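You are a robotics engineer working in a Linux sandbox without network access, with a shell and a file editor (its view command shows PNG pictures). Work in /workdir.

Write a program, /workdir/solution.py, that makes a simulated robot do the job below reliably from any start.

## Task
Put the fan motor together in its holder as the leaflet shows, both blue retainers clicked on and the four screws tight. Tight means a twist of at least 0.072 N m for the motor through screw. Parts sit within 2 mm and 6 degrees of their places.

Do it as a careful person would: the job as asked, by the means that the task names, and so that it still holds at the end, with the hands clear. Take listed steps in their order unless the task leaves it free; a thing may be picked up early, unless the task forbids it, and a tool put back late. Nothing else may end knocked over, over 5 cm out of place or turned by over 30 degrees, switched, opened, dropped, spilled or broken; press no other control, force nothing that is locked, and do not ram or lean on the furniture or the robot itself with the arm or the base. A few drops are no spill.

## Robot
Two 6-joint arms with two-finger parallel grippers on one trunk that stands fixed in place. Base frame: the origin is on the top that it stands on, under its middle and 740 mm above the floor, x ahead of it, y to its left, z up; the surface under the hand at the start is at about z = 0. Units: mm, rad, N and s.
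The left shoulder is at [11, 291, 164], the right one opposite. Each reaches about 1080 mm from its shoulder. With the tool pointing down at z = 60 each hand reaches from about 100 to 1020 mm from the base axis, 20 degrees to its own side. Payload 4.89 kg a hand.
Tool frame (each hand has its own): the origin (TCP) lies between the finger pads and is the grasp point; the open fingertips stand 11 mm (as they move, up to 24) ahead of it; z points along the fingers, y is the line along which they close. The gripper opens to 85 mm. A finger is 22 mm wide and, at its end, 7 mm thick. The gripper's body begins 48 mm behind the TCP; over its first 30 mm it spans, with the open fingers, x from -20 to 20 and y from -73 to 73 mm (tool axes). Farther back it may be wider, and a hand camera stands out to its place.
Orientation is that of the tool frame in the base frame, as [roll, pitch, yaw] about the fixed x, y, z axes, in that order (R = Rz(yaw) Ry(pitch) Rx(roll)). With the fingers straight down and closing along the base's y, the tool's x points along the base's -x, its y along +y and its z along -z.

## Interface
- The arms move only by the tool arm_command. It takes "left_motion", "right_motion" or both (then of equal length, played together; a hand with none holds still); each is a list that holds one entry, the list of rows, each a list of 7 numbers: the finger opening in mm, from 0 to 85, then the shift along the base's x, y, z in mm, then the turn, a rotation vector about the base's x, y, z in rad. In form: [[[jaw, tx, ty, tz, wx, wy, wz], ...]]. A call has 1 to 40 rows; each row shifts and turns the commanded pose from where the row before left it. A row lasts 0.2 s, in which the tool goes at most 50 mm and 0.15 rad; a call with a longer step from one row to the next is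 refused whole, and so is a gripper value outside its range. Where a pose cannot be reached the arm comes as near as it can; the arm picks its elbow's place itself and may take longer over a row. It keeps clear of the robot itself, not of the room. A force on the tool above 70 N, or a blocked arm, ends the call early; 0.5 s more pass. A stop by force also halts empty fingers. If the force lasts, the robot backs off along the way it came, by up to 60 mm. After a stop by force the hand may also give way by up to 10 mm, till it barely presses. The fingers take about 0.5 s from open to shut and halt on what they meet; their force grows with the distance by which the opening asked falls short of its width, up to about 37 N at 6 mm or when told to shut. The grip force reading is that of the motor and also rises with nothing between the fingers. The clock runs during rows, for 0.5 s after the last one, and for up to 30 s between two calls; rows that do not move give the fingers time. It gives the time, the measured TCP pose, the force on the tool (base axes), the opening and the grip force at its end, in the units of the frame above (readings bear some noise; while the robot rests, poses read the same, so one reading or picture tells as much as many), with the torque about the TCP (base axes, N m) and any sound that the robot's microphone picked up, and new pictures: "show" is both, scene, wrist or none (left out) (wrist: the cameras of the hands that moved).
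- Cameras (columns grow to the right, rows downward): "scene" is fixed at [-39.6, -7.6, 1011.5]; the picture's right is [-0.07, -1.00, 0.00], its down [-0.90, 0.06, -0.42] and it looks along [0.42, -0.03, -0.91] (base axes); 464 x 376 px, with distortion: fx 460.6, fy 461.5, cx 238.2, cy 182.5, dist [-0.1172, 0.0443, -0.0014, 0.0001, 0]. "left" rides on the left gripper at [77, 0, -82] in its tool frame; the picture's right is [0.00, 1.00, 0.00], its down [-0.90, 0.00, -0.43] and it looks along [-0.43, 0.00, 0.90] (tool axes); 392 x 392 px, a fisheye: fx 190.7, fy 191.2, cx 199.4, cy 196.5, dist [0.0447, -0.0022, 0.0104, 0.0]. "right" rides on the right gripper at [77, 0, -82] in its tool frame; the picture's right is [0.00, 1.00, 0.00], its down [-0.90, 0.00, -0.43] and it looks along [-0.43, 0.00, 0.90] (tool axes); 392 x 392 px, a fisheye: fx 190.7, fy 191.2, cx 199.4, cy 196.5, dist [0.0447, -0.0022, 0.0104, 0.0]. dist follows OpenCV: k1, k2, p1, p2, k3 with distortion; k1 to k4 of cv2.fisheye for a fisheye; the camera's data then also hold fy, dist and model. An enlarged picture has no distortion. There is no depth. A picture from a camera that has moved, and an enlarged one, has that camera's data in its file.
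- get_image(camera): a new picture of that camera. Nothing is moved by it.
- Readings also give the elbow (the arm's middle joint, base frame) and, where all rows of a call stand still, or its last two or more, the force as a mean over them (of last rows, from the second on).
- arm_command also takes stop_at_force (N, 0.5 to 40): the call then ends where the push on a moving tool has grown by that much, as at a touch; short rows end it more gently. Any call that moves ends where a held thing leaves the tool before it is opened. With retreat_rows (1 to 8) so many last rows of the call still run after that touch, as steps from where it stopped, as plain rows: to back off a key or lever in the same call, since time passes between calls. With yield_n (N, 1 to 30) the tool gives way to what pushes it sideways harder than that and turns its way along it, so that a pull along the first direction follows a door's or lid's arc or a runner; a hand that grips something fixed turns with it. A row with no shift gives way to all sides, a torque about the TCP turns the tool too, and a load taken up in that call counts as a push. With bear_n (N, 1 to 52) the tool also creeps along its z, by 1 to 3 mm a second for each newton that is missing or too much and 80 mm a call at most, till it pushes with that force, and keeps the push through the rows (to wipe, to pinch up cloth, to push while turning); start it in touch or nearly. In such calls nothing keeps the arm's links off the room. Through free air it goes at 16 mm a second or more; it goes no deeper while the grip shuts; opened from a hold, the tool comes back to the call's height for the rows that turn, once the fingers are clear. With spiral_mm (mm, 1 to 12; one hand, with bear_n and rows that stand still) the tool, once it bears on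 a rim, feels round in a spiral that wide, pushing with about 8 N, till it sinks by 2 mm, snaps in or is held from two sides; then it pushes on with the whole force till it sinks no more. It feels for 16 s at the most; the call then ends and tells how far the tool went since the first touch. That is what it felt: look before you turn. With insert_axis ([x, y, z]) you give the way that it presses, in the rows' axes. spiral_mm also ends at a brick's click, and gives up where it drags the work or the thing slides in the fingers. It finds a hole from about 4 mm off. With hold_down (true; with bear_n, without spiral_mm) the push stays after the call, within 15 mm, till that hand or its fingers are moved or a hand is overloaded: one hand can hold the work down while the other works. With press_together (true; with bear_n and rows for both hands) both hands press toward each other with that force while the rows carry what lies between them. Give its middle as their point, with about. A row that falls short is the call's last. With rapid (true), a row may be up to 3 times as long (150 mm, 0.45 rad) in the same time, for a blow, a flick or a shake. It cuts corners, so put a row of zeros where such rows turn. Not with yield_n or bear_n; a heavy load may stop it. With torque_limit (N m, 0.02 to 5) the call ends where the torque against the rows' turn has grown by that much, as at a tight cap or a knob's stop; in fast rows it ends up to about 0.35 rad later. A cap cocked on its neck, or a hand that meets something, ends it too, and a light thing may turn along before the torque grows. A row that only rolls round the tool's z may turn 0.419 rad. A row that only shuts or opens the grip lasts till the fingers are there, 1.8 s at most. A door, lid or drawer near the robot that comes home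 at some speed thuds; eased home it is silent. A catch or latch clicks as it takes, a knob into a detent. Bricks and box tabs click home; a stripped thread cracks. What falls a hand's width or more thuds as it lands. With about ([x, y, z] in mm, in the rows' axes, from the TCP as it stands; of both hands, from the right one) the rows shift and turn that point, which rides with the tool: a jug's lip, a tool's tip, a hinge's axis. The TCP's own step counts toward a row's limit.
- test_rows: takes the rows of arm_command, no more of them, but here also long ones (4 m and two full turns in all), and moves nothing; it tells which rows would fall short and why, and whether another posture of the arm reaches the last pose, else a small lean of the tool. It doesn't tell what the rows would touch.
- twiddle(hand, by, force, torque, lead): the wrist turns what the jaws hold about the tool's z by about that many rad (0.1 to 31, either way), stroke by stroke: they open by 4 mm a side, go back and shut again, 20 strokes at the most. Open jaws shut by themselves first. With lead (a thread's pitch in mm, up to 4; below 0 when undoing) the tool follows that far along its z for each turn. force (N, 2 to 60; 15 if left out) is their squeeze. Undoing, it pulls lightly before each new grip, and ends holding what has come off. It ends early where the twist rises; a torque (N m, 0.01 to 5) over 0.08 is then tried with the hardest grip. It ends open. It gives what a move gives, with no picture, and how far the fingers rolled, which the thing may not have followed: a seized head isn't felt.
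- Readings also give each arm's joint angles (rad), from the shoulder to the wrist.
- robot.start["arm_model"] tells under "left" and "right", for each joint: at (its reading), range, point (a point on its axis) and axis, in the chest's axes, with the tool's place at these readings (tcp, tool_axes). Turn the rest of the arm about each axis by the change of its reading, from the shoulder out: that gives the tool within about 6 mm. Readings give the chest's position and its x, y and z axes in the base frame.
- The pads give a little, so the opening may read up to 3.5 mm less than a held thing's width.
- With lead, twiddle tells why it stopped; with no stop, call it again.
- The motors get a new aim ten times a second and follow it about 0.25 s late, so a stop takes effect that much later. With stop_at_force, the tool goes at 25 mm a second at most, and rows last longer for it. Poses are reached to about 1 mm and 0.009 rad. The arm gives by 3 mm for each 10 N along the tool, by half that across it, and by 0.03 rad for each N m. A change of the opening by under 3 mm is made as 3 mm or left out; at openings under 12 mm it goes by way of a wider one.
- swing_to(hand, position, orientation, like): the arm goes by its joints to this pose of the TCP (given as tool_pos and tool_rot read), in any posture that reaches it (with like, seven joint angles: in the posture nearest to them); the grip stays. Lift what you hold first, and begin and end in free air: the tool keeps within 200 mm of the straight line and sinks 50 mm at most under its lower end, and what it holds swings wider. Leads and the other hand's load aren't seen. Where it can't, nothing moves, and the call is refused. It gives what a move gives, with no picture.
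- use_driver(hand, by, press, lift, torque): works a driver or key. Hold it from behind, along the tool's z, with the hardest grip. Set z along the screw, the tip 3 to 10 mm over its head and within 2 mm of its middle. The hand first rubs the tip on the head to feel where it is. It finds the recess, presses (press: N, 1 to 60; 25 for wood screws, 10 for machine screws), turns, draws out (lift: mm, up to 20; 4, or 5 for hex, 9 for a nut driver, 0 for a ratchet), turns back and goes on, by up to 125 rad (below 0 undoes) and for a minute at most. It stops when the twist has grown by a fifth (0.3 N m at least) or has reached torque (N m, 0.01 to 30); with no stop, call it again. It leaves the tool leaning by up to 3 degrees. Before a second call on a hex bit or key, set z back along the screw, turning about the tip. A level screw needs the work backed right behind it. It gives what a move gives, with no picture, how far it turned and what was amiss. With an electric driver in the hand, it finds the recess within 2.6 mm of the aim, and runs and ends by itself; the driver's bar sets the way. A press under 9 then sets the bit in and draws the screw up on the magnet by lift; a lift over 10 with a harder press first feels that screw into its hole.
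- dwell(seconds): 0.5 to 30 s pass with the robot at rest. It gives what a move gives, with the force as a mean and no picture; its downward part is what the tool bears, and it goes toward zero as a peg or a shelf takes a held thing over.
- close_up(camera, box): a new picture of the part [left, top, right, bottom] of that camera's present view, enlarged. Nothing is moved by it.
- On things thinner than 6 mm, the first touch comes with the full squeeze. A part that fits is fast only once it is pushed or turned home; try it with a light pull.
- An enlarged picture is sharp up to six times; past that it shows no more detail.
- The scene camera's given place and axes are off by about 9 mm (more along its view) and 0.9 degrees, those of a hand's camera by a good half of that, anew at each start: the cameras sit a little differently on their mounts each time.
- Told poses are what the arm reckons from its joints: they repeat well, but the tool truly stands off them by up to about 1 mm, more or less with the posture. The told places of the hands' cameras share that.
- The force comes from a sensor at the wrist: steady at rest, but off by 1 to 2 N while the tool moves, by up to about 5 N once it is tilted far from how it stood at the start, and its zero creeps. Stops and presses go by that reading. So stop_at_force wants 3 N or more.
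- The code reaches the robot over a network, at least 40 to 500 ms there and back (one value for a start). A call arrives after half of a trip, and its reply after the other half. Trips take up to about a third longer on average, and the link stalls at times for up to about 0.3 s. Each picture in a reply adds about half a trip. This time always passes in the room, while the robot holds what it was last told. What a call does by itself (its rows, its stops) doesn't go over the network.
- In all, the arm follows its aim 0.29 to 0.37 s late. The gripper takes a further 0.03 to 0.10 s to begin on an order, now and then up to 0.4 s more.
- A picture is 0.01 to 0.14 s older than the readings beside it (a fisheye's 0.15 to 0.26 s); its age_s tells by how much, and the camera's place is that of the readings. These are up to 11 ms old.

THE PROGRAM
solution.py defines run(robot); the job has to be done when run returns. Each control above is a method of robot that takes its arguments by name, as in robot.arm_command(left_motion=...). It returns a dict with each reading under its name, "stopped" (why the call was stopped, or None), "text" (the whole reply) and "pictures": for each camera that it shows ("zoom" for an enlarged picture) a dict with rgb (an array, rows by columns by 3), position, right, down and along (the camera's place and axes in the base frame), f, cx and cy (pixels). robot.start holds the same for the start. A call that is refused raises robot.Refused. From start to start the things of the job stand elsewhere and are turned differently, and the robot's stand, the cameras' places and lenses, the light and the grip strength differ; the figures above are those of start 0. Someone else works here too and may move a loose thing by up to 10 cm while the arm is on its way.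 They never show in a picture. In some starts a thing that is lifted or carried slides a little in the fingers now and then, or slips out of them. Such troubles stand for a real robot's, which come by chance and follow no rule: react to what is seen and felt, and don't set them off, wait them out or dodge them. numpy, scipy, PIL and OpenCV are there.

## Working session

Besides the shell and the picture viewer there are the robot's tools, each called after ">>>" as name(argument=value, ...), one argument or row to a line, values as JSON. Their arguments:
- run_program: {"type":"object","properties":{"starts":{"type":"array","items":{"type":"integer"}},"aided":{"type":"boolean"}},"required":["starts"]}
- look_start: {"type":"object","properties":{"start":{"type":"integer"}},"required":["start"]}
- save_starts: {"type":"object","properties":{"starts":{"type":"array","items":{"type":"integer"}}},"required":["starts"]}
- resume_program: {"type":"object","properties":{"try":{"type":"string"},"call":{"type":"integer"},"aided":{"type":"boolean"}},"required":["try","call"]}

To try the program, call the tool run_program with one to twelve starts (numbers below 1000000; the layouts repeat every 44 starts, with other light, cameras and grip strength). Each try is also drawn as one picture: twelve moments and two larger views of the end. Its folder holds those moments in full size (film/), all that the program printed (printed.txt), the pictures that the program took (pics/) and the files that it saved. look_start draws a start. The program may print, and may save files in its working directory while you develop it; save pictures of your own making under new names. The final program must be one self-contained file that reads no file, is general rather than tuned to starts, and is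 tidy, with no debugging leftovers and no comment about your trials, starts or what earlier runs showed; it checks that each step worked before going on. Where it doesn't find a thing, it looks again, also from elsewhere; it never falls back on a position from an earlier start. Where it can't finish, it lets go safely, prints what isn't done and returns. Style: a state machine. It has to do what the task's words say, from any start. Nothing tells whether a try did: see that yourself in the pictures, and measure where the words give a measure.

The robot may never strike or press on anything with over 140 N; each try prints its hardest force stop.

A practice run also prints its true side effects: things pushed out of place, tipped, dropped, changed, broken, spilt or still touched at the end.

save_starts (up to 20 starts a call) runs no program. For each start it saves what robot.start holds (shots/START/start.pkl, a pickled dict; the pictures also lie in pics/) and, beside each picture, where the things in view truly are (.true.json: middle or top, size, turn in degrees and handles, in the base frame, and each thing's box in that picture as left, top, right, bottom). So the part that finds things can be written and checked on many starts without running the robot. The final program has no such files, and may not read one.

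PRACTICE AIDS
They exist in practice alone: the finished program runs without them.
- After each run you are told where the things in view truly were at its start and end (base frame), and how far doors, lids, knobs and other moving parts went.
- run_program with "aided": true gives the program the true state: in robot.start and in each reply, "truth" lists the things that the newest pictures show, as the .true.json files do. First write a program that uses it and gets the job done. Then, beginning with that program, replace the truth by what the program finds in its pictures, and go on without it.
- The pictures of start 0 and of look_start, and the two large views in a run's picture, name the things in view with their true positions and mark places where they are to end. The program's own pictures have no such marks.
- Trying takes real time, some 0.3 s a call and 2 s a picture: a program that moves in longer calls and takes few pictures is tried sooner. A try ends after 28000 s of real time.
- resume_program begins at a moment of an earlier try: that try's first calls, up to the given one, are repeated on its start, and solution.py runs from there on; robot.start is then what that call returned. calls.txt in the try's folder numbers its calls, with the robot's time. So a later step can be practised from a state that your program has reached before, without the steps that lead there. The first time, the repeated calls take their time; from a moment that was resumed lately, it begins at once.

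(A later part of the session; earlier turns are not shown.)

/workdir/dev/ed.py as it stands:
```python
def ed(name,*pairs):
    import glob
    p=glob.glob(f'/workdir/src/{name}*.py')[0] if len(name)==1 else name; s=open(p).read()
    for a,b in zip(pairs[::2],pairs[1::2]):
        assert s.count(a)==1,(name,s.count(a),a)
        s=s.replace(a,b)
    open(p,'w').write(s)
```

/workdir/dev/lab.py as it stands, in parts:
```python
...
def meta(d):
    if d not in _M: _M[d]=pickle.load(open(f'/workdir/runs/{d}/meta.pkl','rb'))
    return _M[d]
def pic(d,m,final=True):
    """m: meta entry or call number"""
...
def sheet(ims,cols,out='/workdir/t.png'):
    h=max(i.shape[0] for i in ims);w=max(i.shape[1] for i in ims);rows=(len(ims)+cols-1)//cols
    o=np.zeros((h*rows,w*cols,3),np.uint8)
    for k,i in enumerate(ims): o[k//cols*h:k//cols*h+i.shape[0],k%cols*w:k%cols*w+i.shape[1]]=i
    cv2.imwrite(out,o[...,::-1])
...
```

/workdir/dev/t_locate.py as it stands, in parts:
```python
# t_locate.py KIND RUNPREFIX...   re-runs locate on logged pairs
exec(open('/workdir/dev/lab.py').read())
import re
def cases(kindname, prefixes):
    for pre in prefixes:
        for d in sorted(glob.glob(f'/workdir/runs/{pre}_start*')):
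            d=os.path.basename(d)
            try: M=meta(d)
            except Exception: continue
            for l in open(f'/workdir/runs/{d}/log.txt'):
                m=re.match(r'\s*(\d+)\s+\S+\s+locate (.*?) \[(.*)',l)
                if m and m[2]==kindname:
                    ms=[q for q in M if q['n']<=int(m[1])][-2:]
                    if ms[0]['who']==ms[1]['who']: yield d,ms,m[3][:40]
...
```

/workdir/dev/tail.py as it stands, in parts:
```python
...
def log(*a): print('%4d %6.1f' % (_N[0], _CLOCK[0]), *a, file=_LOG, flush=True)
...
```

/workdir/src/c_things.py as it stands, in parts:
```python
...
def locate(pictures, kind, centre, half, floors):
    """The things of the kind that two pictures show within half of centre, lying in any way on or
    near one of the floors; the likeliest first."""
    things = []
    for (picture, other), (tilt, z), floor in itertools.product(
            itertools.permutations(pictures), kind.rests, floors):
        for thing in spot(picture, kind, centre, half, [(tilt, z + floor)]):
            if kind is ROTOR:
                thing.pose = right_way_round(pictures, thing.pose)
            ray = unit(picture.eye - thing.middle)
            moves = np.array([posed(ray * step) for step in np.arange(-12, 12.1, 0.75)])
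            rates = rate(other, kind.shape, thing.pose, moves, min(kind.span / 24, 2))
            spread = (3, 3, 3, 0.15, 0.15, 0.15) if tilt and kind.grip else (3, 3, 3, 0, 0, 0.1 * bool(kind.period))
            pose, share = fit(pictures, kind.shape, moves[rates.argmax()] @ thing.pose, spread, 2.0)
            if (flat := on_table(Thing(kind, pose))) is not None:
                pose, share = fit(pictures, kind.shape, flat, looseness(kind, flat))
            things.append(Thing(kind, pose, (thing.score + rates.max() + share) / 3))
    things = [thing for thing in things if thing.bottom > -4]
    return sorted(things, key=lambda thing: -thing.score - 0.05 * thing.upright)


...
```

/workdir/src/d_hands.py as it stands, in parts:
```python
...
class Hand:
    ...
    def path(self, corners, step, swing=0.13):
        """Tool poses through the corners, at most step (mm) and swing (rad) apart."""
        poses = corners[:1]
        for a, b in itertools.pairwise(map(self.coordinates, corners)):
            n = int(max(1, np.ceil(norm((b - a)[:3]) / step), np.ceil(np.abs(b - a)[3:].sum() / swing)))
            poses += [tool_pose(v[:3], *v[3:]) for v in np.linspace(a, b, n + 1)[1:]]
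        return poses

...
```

>>> run_program(
  starts=[88,89,90,91,92,93,94,95,96,97],
  aided=true,
)

```text
start 88: the program ran to its end; ended at 833 s after 403 calls; force stops 0; side effects: none; picture: runs/032_start88/film.png
truly, at the start (base frame, mm): rear end shield middle [160.0, -6.0, 17.0], turned 100.0 degrees; wound stator middle [262.0, 200.0, 21.0], turned 173.0 degrees; front end shield middle [437.0, 93.0, 18.0], turned 31.0 degrees; motor rotor middle [378.0, 213.0, 78.0], turned 143.0 degrees; black spacer sleeve middle [234.0, -220.0, 5.0], turned 45.0 degrees; oil felt ring middle [229.0, -64.0, 5.0], turned -110.0 degrees; bronze bush middle [165.0, -142.0, 6.0], turned -128.0 degrees; red thrust washer middle [183.0, -193.0, 2.0], turned -98.0 degrees; oil felt ring middle [267.0, 92.0, 5.0], turned 158.0 degrees; bronze bush middle [448.0, -21.0, 6.0], turned 33.0 degrees; red thrust washer middle [315.0, -348.0, 2.0], turned -104.0 degrees; blue bearing retainer middle [156.0, -300.0, 5.0], turned 89.0 degrees; blue bearing retainer middle [382.0, -116.0, 5.0], turned -115.0 degrees; motor through screw middle [410.0, -190.0, 30.0], turned -90.0 degrees; motor through screw middle [410.0, -220.0, 30.0], turned -90.0 degrees; motor through screw middle [410.0, -250.0, 30.0], turned -90.0 degrees
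truly, at the end (base frame, mm): rear end shield middle [290.0, -205.0, 17.0], turned 180.0 degrees; wound stator middle [351.0, 65.0, 28.0], turned 125.0 degrees; front end shield middle [283.0, -81.0, 33.0], turned -175.0 degrees; motor rotor middle [378.0, 213.0, 78.0], turned 143.0 degrees; black spacer sleeve middle [234.0, -220.0, 5.0], turned 45.0 degrees; oil felt ring middle [229.0, -64.0, 5.0], turned -110.0 degrees; bronze bush middle [165.0, -142.0, 6.0], turned -128.0 degrees; red thrust washer middle [183.0, -193.0, 2.0], turned -98.0 degrees; oil felt ring middle [267.0, 92.0, 5.0], turned 158.0 degrees; bronze bush middle [448.0, -21.0, 6.0], turned 33.0 degrees; red thrust washer middle [315.0, -348.0, 2.0], turned -104.0 degrees; blue bearing retainer middle [156.0, -300.0, 5.0], turned 89.0 degrees; blue bearing retainer middle [382.0, -116.0, 5.0], turned -115.0 degrees; motor through screw middle [410.0, -190.0, 30.0], turned -90.0 degrees; motor through screw middle [411.0, -220.0, 30.0], turned -90.0 degrees; motor through screw middle [411.0, -250.0, 30.0], turned -86.0 degrees

start 89: the program ran to its end; ended at 393 s after 192 calls; force stops 0; side effects: none; picture: runs/032_start89/film.png
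truly, at the start (base frame, mm): rear end shield middle [417.0, -106.0, 17.0], turned 4.0 degrees; wound stator middle [197.0, 126.0, 21.0], turned 178.0 degrees; front end shield middle [219.0, 263.0, 18.0], turned 117.0 degrees; motor rotor middle [394.0, 26.0, 17.0], turned -99.0 degrees; black spacer sleeve middle [412.0, -278.0, 5.0], turned 112.0 degrees; oil felt ring middle [282.0, -190.0, 5.0], turned -174.0 degrees; bronze bush middle [259.0, -126.0, 6.0], turned -164.0 degrees; red thrust washer middle [195.0, -319.0, 2.0], turned -106.0 degrees; oil felt ring middle [81.0, -55.0, 5.0], turned -65.0 degrees; bronze bush middle [136.0, -61.0, 6.0], turned 146.0 degrees; red thrust washer middle [169.0, -271.0, 2.0], turned -83.0 degrees; blue bearing retainer middle [267.0, 65.0, 5.0], turned 39.0 degrees; blue bearing retainer middle [413.0, -207.0, 5.0], turned 148.0 degrees; motor through screw middle [360.0, -190.0, 30.0], turned -90.0 degrees; motor through screw middle [360.0, -220.0, 30.0], turned -90.0 degrees; motor through screw middle [360.0, -250.0, 30.0], turned -90.0 degrees
truly, at the end (base frame, mm): rear end shield middle [419.0, -107.0, 17.0], turned 2.0 degrees; wound stator middle [437.0, -22.0, 31.0], turned 116.0 degrees; front end shield middle [364.0, -109.0, 26.0], turned 2.0 degrees; motor rotor middle [417.0, 124.0, 17.0], turned -98.0 degrees; black spacer sleeve middle [412.0, -278.0, 5.0], turned 112.0 degrees; oil felt ring middle [282.0, -190.0, 5.0], turned -174.0 degrees; bronze bush middle [259.0, -126.0, 6.0], turned -164.0 degrees; red thrust washer middle [195.0, -319.0, 2.0], turned -106.0 degrees; oil felt ring middle [81.0, -55.0, 5.0], turned -65.0 degrees; bronze bush middle [136.0, -61.0, 6.0], turned 146.0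 degrees; red thrust washer middle [169.0, -271.0, 2.0], turned -83.0 degrees; blue bearing retainer middle [267.0, 65.0, 5.0], turned 39.0 degrees; blue bearing retainer middle [285.0, -281.0, 5.0], turned 167.0 degrees; motor through screw middle [360.0, -190.0, 30.0], turned -90.0 degrees; motor through screw middle [360.0, -220.0, 30.0], turned -90.0 degrees; motor through screw middle [360.0, -250.0, 30.0], turned -90.0 degrees

start 90: the program ran to its end; ended at 426 s after 202 calls; force stops 0; side effects: none; picture: runs/032_start90/film.png
truly, at the start (base frame, mm): rear end shield middle [321.0, 284.0, 17.0], turned 6.0 degrees; wound stator middle [371.0, 106.0, 21.0], turned -25.0 degrees; front end shield middle [168.0, 215.0, 18.0], turned 22.0 degrees; motor rotor middle [164.0, 67.0, 17.0], turned 146.0 degrees; black spacer sleeve middle [430.0, 21.0, 5.0], turned -120.0 degrees; oil felt ring middle [303.0, -439.0, 5.0], turned 153.0 degrees; bronze bush middle [511.0, 42.0, 6.0], turned -6.0 degrees; red thrust washer middle [348.0, -252.0, 2.0], turned -116.0 degrees; oil felt ring middle [485.0, 114.0, 5.0], turned -44.0 degrees; bronze bush middle [421.0, -95.0, 6.0], turned 99.0 degrees; red thrust washer middle [300.0, -245.0, 2.0], turned -79.0 degrees; blue bearing retainer middle [501.0, -142.0, 5.0], turned -173.0 degrees; blue bearing retainer middle [182.0, -345.0, 5.0], turned -103.0 degrees; motor through screw middle [410.0, -190.0, 30.0], turned -90.0 degrees; motor through screw middle [410.0, -220.0, 30.0], turned -90.0 degrees; motor through screw middle [410.0, -250.0, 30.0], turned -90.0 degrees
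truly, at the end (base frame, mm): rear end shield middle [454.0, 2.0, 17.0], turned -49.0 degrees; wound stator middle [506.0, 327.0, 21.0], turned 55.0 degrees; front end shield middle [283.0, 23.0, 35.0], turned 149.0 degrees; motor rotor middle [164.0, 67.0, 17.0], turned 146.0 degrees; black spacer sleeve middle [431.0, 23.0, 5.0], turned -120.0 degrees; oil felt ring middle [303.0, -439.0, 5.0], turned 153.0 degrees; red thrust washer middle [348.0, -252.0, 2.0], turned -116.0 degrees; oil felt ring middle [485.0, 114.0, 5.0], turned -44.0 degrees; bronze bush middle [421.0, -95.0, 6.0], turned 99.0 degrees; red thrust washer middle [300.0, -245.0, 2.0], turned -79.0 degrees; blue bearing retainer middle [501.0, -142.0, 5.0], turned -173.0 degrees; blue bearing retainer middle [182.0, -345.0, 5.0], turned -103.0 degrees; motor through screw middle [410.0, -190.0, 30.0], turned -90.0 degrees; motor through screw middle [410.0, -220.0, 30.0], turned -90.0 degrees; motor through screw middle [410.0, -250.0, 30.0], turned -90.0 degrees; motor through screw middle [410.0, -280.0, 30.0], turned -90.0 degrees

start 91: the program ran to its end; ended at 273 s after 133 calls; force stops 0; side effects: none; picture: runs/032_start91/film.png
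truly, at the start (base frame, mm): rear end shield middle [122.0, 268.0, 17.0], turned -168.0 degrees; wound stator middle [343.0, 108.0, 21.0], turned 179.0 degrees; front end shield middle [223.0, 311.0, 18.0], turned 90.0 degrees; motor rotor middle [347.0, -60.0, 17.0], turned -27.0 degrees; black spacer sleeve middle [85.0, 93.0, 5.0], turned 12.0 degrees; oil felt ring middle [170.0, -76.0, 5.0], turned 128.0 degrees; bronze bush middle [429.0, -305.0, 6.0], turned -51.0 degrees; red thrust washer middle [153.0, -318.0, 2.0], turned -65.0 degrees; oil felt ring middle [315.0, -171.0, 5.0], turned 147.0 degrees; bronze bush middle [194.0, -437.0, 6.0], turned -106.0 degrees; red thrust washer middle [309.0, -316.0, 2.0], turned -75.0 degrees; blue bearing retainer middle [435.0, -183.0, 5.0], turned -86.0 degrees; blue bearing retainer middle [176.0, -206.0, 5.0], turned 48.0 degrees; motor through screw middle [360.0, -190.0, 30.0], turned -90.0 degrees; motor through screw middle [360.0, -220.0, 30.0], turned -90.0 degrees; motor through screw middle [360.0, -250.0, 30.0], turned -90.0 degrees
truly, at the end (base frame, mm):

start 92: the program ran to its end; ended at 351 s after 165 calls; force stops 0; side effects: none; picture: runs/032_start92/film.png
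truly, at the start (base frame, mm): rear end shield middle [305.0, 152.0, 17.0], turned 30.0 degrees; wound stator middle [377.0, 345.0, 21.0], turned 138.0 degrees; front end shield middle [137.0, 250.0, 18.0], turned 16.0 degrees; motor rotor middle [483.0, 46.0, 17.0], turned -149.0 degrees; black spacer sleeve middle [226.0, -135.0, 5.0], turned -81.0 degrees; oil felt ring middle [220.0, -309.0, 5.0], turned 112.0 degrees; bronze bush middle [452.0, -39.0, 6.0], turned -19.0 degrees; red thrust washer middle [276.0, -246.0, 2.0], turned -94.0 degrees; oil felt ring middle [273.0, -143.0, 5.0], turned 54.0 degrees; bronze bush middle [268.0, -312.0, 6.0], turned 38.0 degrees; red thrust washer middle [273.0, -187.0, 2.0], turned -93.0 degrees; blue bearing retainer middle [478.0, -210.0, 5.0], turned -79.0 degrees; blue bearing retainer middle [393.0, -27.0, 5.0], turned 118.0 degrees; motor through screw middle [410.0, -140.0, 30.0], turned -90.0 degrees; motor through screw middle [410.0, -170.0, 30.0], turned -90.0 degrees; motor through screw middle [410.0, -200.0, 30.0], turned -90.0 degrees
truly, at the end (base frame, mm): rear end shield middle [299.0, 150.0, 17.0], turned 27.0 degrees; wound stator middle [481.0, 147.0, 21.0], turned 167.0 degrees; front end shield middle [293.0, 94.0, 40.0], turned 38.0 degrees; motor rotor middle [516.0, 39.0, 17.0], turned -16.0 degrees; black spacer sleeve middle [226.0, -135.0, 5.0], turned -81.0 degrees; oil felt ring middle [220.0, -309.0, 5.0], turned 112.0 degrees; red thrust washer middle [276.0, -246.0, 2.0], turned -94.0 degrees; oil felt ring middle [273.0, -143.0, 5.0], turned 54.0 degrees; bronze bush middle [268.0, -312.0, 6.0], turned 38.0 degrees; red thrust washer middle [273.0, -187.0, 2.0], turned -93.0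 degrees; blue bearing retainer middle [478.0, -210.0, 5.0], turned -79.0 degrees; blue bearing retainer middle [393.0, -27.0, 5.0], turned 118.0 degrees; motor through screw middle [410.0, -170.0, 30.0], turned -90.0 degrees; motor through screw middle [410.0, -200.0, 30.0], turned -90.0 degrees; motor through screw middle [410.0, -230.0, 30.0], turned -90.0 degrees; electric cross screwdriver middle [419.0, -335.0, 159.0], turned -90.0 degrees

start 93: the program crashed; ended at 320 s after 157 calls; force stops 0; side effects: motor rear is still touched; picture: runs/032_start93/film.png
truly, at the start (base frame, mm): rear end shield middle [471.0, 64.0, 17.0], turned -171.0 degrees; wound stator middle [140.0, 76.0, 21.0], turned -131.0 degrees; front end shield middle [240.0, 332.0, 18.0], turned 3.0 degrees; motor rotor middle [456.0, 174.0, 17.0], turned 73.0 degrees; black spacer sleeve middle [431.0, -34.0, 5.0], turned 94.0 degrees; oil felt ring middle [196.0, -33.0, 5.0], turned 10.0 degrees; bronze bush middle [295.0, -59.0, 6.0], turned 2.0 degrees; red thrust washer middle [200.0, -93.0, 2.0], turned -87.0 degrees; oil felt ring middle [311.0, 265.0, 5.0], turned -133.0 degrees; bronze bush middle [247.0, -286.0, 6.0], turned -68.0 degrees; red thrust washer middle [207.0, -154.0, 2.0], turned -65.0 degrees; blue bearing retainer middle [252.0, 200.0, 5.0], turned -96.0 degrees; blue bearing retainer middle [241.0, 32.0, 5.0], turned 52.0 degrees; motor through screw middle [410.0, -90.0, 30.0], turned -90.0 degrees; motor through screw middle [410.0, -120.0, 30.0], turned -90.0 degrees; motor through screw middle [410.0, -150.0, 30.0], turned -90.0 degrees
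truly, at the end (base frame, mm): rear end shield middle [474.0, 65.0, 71.0], turned -174.0 degrees; wound stator middle [292.0, 80.0, 55.0], turned -113.0 degrees; front end shield middle [383.0, 79.0, 33.0], turned 115.0 degrees; motor rotor middle [456.0, 174.0, 17.0], turned 73.0 degrees; black spacer sleeve middle [431.0, -34.0, 5.0], turned 94.0 degrees; oil felt ring middle [196.0, -33.0, 5.0], turned 10.0 degrees; bronze bush middle [295.0, -59.0, 6.0], turned 2.0 degrees; red thrust washer middle [200.0, -93.0, 2.0], turned -87.0 degrees; oil felt ring middle [311.0, 265.0, 5.0], turned -133.0 degrees; bronze bush middle [247.0, -286.0, 6.0], turned -68.0 degrees; red thrust washer middle [207.0, -154.0, 2.0], turned -65.0 degrees; blue bearing retainer middle [252.0, 200.0, 5.0], turned -96.0 degrees; blue bearing retainer middle [241.0, 32.0, 5.0], turned 52.0 degrees; motor through screw middle [410.0, -90.0, 30.0], turned -90.0 degrees; motor through screw middle [410.0, -120.0, 30.0], turned -90.0 degrees; motor through screw middle [410.0, -150.0, 30.0], turned -90.0 degrees
Traceback (most recent call last):
  File "solution.py", line 1903, in run
    if t and (t.get('tilt') or 0) < 3 and (seen := bench.seek(kind, np.array(t['centre']), 15, [0, 30])):
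                                                   ~~~~~~~~~~^^^^^^^^^^^^^^^^^^^^^^^^^^^^^^^^^^^^^^^^^^
  File "solution.py", line 1798, in g
    try: r = f(*a, **k)
             ~^^^^^^^^^
  File "solution.py", line 1151, in seek
    return next((thing for thing in locate(pictures, kind, point, half, floors) if thing.score > 0.45
                                    ~~~~~~^^^^^^^^^^^^^^^^^^^^^^^^^^^^^^^^^^^^^
  File "solution.py", line 1830, in locate
    r = _locate(pictures, kind, *a)
  File "solution.py", line 622, in locate
    for (picture, other), (tilt, z), floor in itertools.product(
        ^^^^^^^^^^^^^^^^
ValueError: not enough values to unpack (expected 2, got 0)

start 94: the program ran to its end; ended at 483 s after 249 calls; force stops 0; side effects: none; picture: runs/032_start94/film.png
truly, at the start (base frame, mm): rear end shield middle [148.0, 35.0, 17.0], turned 82.0 degrees; wound stator middle [429.0, 160.0, 21.0], turned 70.0 degrees; front end shield middle [257.0, 142.0, 18.0], turned -163.0 degrees; motor rotor middle [384.0, -10.0, 17.0], turned 52.0 degrees; black spacer sleeve middle [248.0, -320.0, 5.0], turned -163.0 degrees; oil felt ring middle [325.0, -165.0, 5.0], turned -88.0 degrees; bronze bush middle [447.0, -287.0, 6.0], turned 159.0 degrees; red thrust washer middle [259.0, -406.0, 2.0], turned -102.0 degrees; oil felt ring middle [200.0, -233.0, 5.0], turned -12.0 degrees; bronze bush middle [411.0, -289.0, 6.0], turned -78.0 degrees; red thrust washer middle [197.0, -283.0, 2.0], turned -113.0 degrees; blue bearing retainer middle [169.0, -457.0, 5.0], turned 117.0 degrees; blue bearing retainer middle [276.0, -243.0, 5.0], turned -79.0 degrees; motor through screw middle [360.0, -240.0, 30.0], turned -90.0 degrees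; motor through screw middle [360.0, -270.0, 30.0], turned -90.0 degrees; motor through screw middle [360.0, -300.0, 30.0], turned -90.0 degrees
truly, at the end (base frame, mm): rear end shield middle [282.0, -174.0, 32.0], turned -153.0 degrees; wound stator middle [405.0, -191.0, 21.0], turned 105.0 degrees; front end shield middle [282.0, 124.0, 18.0], turned 134.0 degrees; motor rotor middle [384.0, -10.0, 17.0], turned 52.0 degrees; black spacer sleeve middle [248.0, -320.0, 5.0], turned -163.0 degrees; oil felt ring middle [331.0, -185.0, 5.0], turned -114.0 degrees; bronze bush middle [447.0, -287.0, 6.0], turned 159.0 degrees; red thrust washer middle [259.0, -406.0, 2.0], turned -102.0 degrees; oil felt ring middle [200.0, -233.0, 5.0], turned -12.0 degrees; bronze bush middle [411.0, -289.0, 6.0], turned -78.0 degrees; red thrust washer middle [197.0, -283.0, 2.0], turned -113.0 degrees; blue bearing retainer middle [169.0, -457.0, 5.0], turned 117.0 degrees; blue bearing retainer middle [276.0, -243.0, 5.0], turned -79.0 degrees; motor through screw middle [360.0, -240.0, 30.0], turned -90.0 degrees; motor through screw middle [360.0, -270.0, 30.0], turned -90.0 degrees; motor through screw middle [360.0, -300.0, 30.0], turned -90.0 degrees

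start 95: the program ran to its end; ended at 426 s after 215 calls; force stops 0; side effects: none; picture: runs/032_start95/film.png
truly, at the start (base frame, mm): rear end shield middle [371.0, 86.0, 17.0], turned 116.0 degrees; wound stator middle [197.0, 51.0, 21.0], turned -159.0 degrees; front end shield middle [196.0, 217.0, 18.0], turned -90.0 degrees; motor rotor middle [489.0, 299.0, 16.0], turned -61.0 degrees; black spacer sleeve middle [180.0, -218.0, 5.0], turned -34.0 degrees; oil felt ring middle [459.0, 102.0, 5.0], turned 149.0 degrees; bronze bush middle [259.0, -264.0, 6.0], turned 9.0 degrees; red thrust washer middle [320.0, -183.0, 2.0], turned -76.0 degrees; oil felt ring middle [236.0, -216.0, 5.0], turned 17.0 degrees; bronze bush middle [171.0, -126.0, 6.0], turned 22.0 degrees; red thrust washer middle [360.0, -325.0, 2.0], turned -99.0 degrees; blue bearing retainer middle [291.0, -123.0, 5.0], turned -73.0 degrees; blue bearing retainer middle [228.0, -112.0, 5.0], turned -158.0 degrees; motor through screw middle [410.0, -190.0, 30.0], turned -90.0 degrees; motor through screw middle [410.0, -220.0, 30.0], turned -90.0 degrees; motor through screw middle [410.0, -250.0, 30.0], turned -90.0 degrees
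truly, at the end (base frame, mm): rear end shield middle [261.0, 163.0, 17.0], turned 10.0 degrees; wound stator middle [190.0, 52.0, 21.0], turned -143.0 degrees; front end shield middle [283.0, -122.0, 23.0], turned 179.0 degrees; motor rotor middle [499.0, 285.0, 17.0], turned 136.0 degrees; black spacer sleeve middle [180.0, -218.0, 5.0], turned -34.0 degrees; oil felt ring middle [459.0, 102.0, 5.0], turned 149.0 degrees; bronze bush middle [259.0, -264.0, 6.0], turned 9.0 degrees; red thrust washer middle [320.0, -183.0, 2.0], turned -76.0 degrees; oil felt ring middle [236.0, -216.0, 5.0], turned 17.0 degrees; bronze bush middle [171.0, -126.0, 6.0], turned 22.0 degrees; red thrust washer middle [360.0, -325.0, 2.0], turned -99.0 degrees; blue bearing retainer middle [300.0, -151.0, 5.0], turned -54.0 degrees; blue bearing retainer middle [228.0, -112.0, 5.0], turned -158.0 degrees; motor through screw middle [410.0, -190.0, 30.0], turned -90.0 degrees; motor through screw middle [410.0, -220.0, 30.0], turned -90.0 degrees; motor through screw middle [410.0, -250.0, 30.0], turned -90.0 degrees

start 96: the program ran to its end; ended at 391 s after 215 calls; force stops 0; side effects: none; picture: runs/032_start96/film.png
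truly, at the start (base frame, mm): rear end shield middle [376.0, 124.0, 17.0], turned -37.0 degrees; wound stator middle [252.0, -139.0, 21.0], turned -16.0 degrees; front end shield middle [426.0, 306.0, 18.0], turned -120.0 degrees; motor rotor middle [215.0, 215.0, 17.0], turned 66.0 degrees; black spacer sleeve middle [316.0, -198.0, 5.0], turned 95.0 degrees; oil felt ring middle [304.0, -271.0, 5.0], turned 92.0 degrees; bronze bush middle [352.0, -249.0, 6.0], turned -58.0 degrees; red thrust washer middle [224.0, -220.0, 2.0], turned -124.0 degrees; oil felt ring middle [128.0, -137.0, 5.0], turned -81.0 degrees; bronze bush middle [440.0, 38.0, 6.0], turned -107.0 degrees; red thrust washer middle [351.0, -317.0, 7.0], turned -95.0 degrees; blue bearing retainer middle [299.0, -378.0, 5.0], turned -24.0 degrees; blue bearing retainer middle [433.0, -81.0, 5.0], turned 154.0 degrees; motor through screw middle [410.0, -190.0, 30.0], turned -90.0 degrees; motor through screw middle [410.0, -220.0, 30.0], turned -90.0 degrees; motor through screw middle [410.0, -250.0, 30.0], turned -90.0 degrees
truly, at the end (base frame, mm):

start 97: the program ran to its end; ended at 334 s after 182 calls; force stops 0; side effects: none; picture: runs/032_start97/film.png
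truly, at the start (base frame, mm): rear end shield middle [469.0, -98.0, 17.0], turned 127.0 degrees; wound stator middle [473.0, 150.0, 21.0], turned -17.0 degrees; front end shield middle [222.0, 137.0, 18.0], turned -74.0 degrees; motor rotor middle [318.0, 284.0, 17.0], turned 98.0 degrees; black spacer sleeve middle [262.0, -142.0, 5.0], turned -64.0 degrees; oil felt ring middle [117.0, -239.0, 5.0], turned -179.0 degrees; bronze bush middle [405.0, 30.0, 6.0], turned -124.0 degrees; red thrust washer middle [236.0, -353.0, 2.0], turned -70.0 degrees; oil felt ring middle [381.0, 100.0, 5.0], turned 69.0 degrees; bronze bush middle [357.0, -225.0, 6.0], turned 92.0 degrees; red thrust washer middle [282.0, -229.0, 2.0], turned -64.0 degrees; blue bearing retainer middle [497.0, -186.0, 5.0], turned -6.0 degrees; blue bearing retainer middle [161.0, -315.0, 5.0], turned -96.0 degrees; motor through screw middle [410.0, -190.0, 30.0], turned -90.0 degrees; motor through screw middle [410.0, -220.0, 30.0], turned -90.0 degrees; motor through screw middle [410.0, -250.0, 30.0], turned -90.0 degrees
truly, at the end (base frame, mm): rear end shield middle [455.0, -90.0, 17.0], turned -112.0 degrees; wound stator middle [43.0, -69.0, 21.0], turned -151.0 degrees; front end shield middle [484.0, -169.0, 18.0], turned 27.0 degrees; motor rotor middle [318.0, 284.0, 17.0], turned 98.0 degrees; black spacer sleeve middle [262.0, -142.0, 5.0], turned -64.0 degrees; oil felt ring middle [117.0, -239.0, 5.0], turned -179.0 degrees; bronze bush middle [405.0, 30.0, 6.0], turned -124.0 degrees; red thrust washer middle [236.0, -353.0, 2.0], turned -70.0 degrees; oil felt ring middle [381.0, 100.0, 5.0], turned 69.0 degrees; bronze bush middle [357.0, -225.0, 6.0], turned 92.0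 degrees; red thrust washer middle [282.0, -229.0, 2.0], turned -64.0 degrees; blue bearing retainer middle [495.0, -202.0, 5.0], turned -8.0 degrees; blue bearing retainer middle [161.0, -315.0, 5.0], turned -96.0 degrees; motor through screw middle [410.0, -190.0, 30.0], turned -90.0 degrees; motor through screw middle [410.0, -220.0, 30.0], turned -90.0 degrees; motor through screw middle [410.0, -250.0, 30.0], turned -90.0 degrees
```

```bash
cd /workdir && export OMP_NUM_THREADS=1 && python - <<'EOF'
exec(open('/workdir/dev/ed.py').read())
ed('c','itertools.permutations(pictures)','itertools.permutations(pictures, 2)')
EOF
grep -hE "TOPPLE|LANDED|PRINT" runs/032_*/log.txt | cut -c1-130 | sed 's/end shield//' | awk '{$2="";print}' | grep -v TOPPLE | head -70
cat > /tmp/v.py <<'EOF'
exec(open('/workdir/dev/lab.py').read())
import re
cases=[]
for d in sorted(os.path.basename(x) for x in glob.glob('/workdir/runs/032_*')):
    M=meta(d);L=open(f'/workdir/runs/{d}/log.txt').read()
    for n,name,rest in re.findall(r'^ *(\d+) +\S+ LANDED (.*?) (None|\(.*)$',L,re.M):
        n=int(n);t=eval(rest)
        wide=[m['n'] for m in M if m['who']=='_pair' and n-5<=m['n']<=n]
        close=[m['n'] for m in M if m['who']=='_pair' and n<m['n']<=n+7]
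        cases.append((d,name,t,wide,close))
pickle.dump(cases,open('/workdir/dev/topple_cases.pkl','wb'))
ims=[]
for k,(d,name,t,wide,close) in enumerate(cases):
    if t and (t[2] or 0)<3 or not wide: continue
    im=cv2.resize(np.uint8(pic(d,(close or wide)[0]).rgb),(260,260),interpolation=cv2.INTER_AREA)
    cv2.putText(im,'%d %s %s'%(k,name[:5],t and t[2]),(2,14),0,.5,(255,255,0));ims.append(im)
sheet(ims,7)
EOF
python /tmp/v.py
```

```text
299  LANDED rear ([187.0, -6.0, 17.0], 11.0, 0)
334  LANDED rear ([290.0, -205.0, 17.0], 180.0, 180)
363  LANDED stator ([351.0, 65.0, 28.0], 125.0, 20)
395  LANDED front ([283.0, -81.0, 33.0], -175.0, 33)
119  LANDED front ([364.0, -109.0, 26.0], 2.0, 142)
150  LANDED rear ([419.0, -107.0, 17.0], 2.0, 0)
184  LANDED stator ([437.0, -22.0, 31.0], 116.0, 90)
132  LANDED rear ([454.0, 2.0, 17.0], -49.0, 180)
161  LANDED stator ([506.0, 327.0, 21.0], 55.0, 180)
194  LANDED front ([283.0, 23.0, 35.0], 149.0, 25)
108  LANDED rear None
131  LANDED stator None
130  LANDED front ([300.0, 91.0, 40.0], 41.0, 16)
157  LANDED stator ([481.0, 147.0, 21.0], 167.0, 180)
121  LANDED front ([383.0, 79.0, 33.0], 115.0, 33)
140  PRINT the rear can't be brought to its place
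157  LANDED stator ([140.0, 76.0, 70.0], -131.0, 0)
110  LANDED stator ([279.0, 14.0, 21.0], -90.0, 0)
150  LANDED stator ([310.0, -97.0, 56.0], 121.0, 0)
183  LANDED stator ([405.0, -191.0, 21.0], 105.0, 180)
210  LANDED front ([282.0, 124.0, 18.0], 134.0, 180)
241  LANDED rear ([282.0, -174.0, 32.0], -153.0, 20)
136  LANDED front ([283.0, -122.0, 23.0], 179.0, 9)
165  LANDED rear ([440.0, 328.0, 17.0], -129.0, 0)
198  LANDED rear ([261.0, 163.0, 17.0], 10.0, 180)
213  PRINT the stator slipped out of the left hand
118  LANDED stator ([321.0, -56.0, 55.0], 159.0, 11)
147  LANDED front ([171.0, 58.0, 18.0], 35.0, 180)
177  LANDED rear ([419.0, 215.0, 57.0], -25.0, 0)
213  LANDED rear None
106  LANDED rear ([453.0, -95.0, 17.0], -116.0, 180)
137  LANDED front ([484.0, -169.0, 18.0], 27.0, 180)
168  LANDED stator ([43.0, -69.0, 21.0], -151.0, 0)
```

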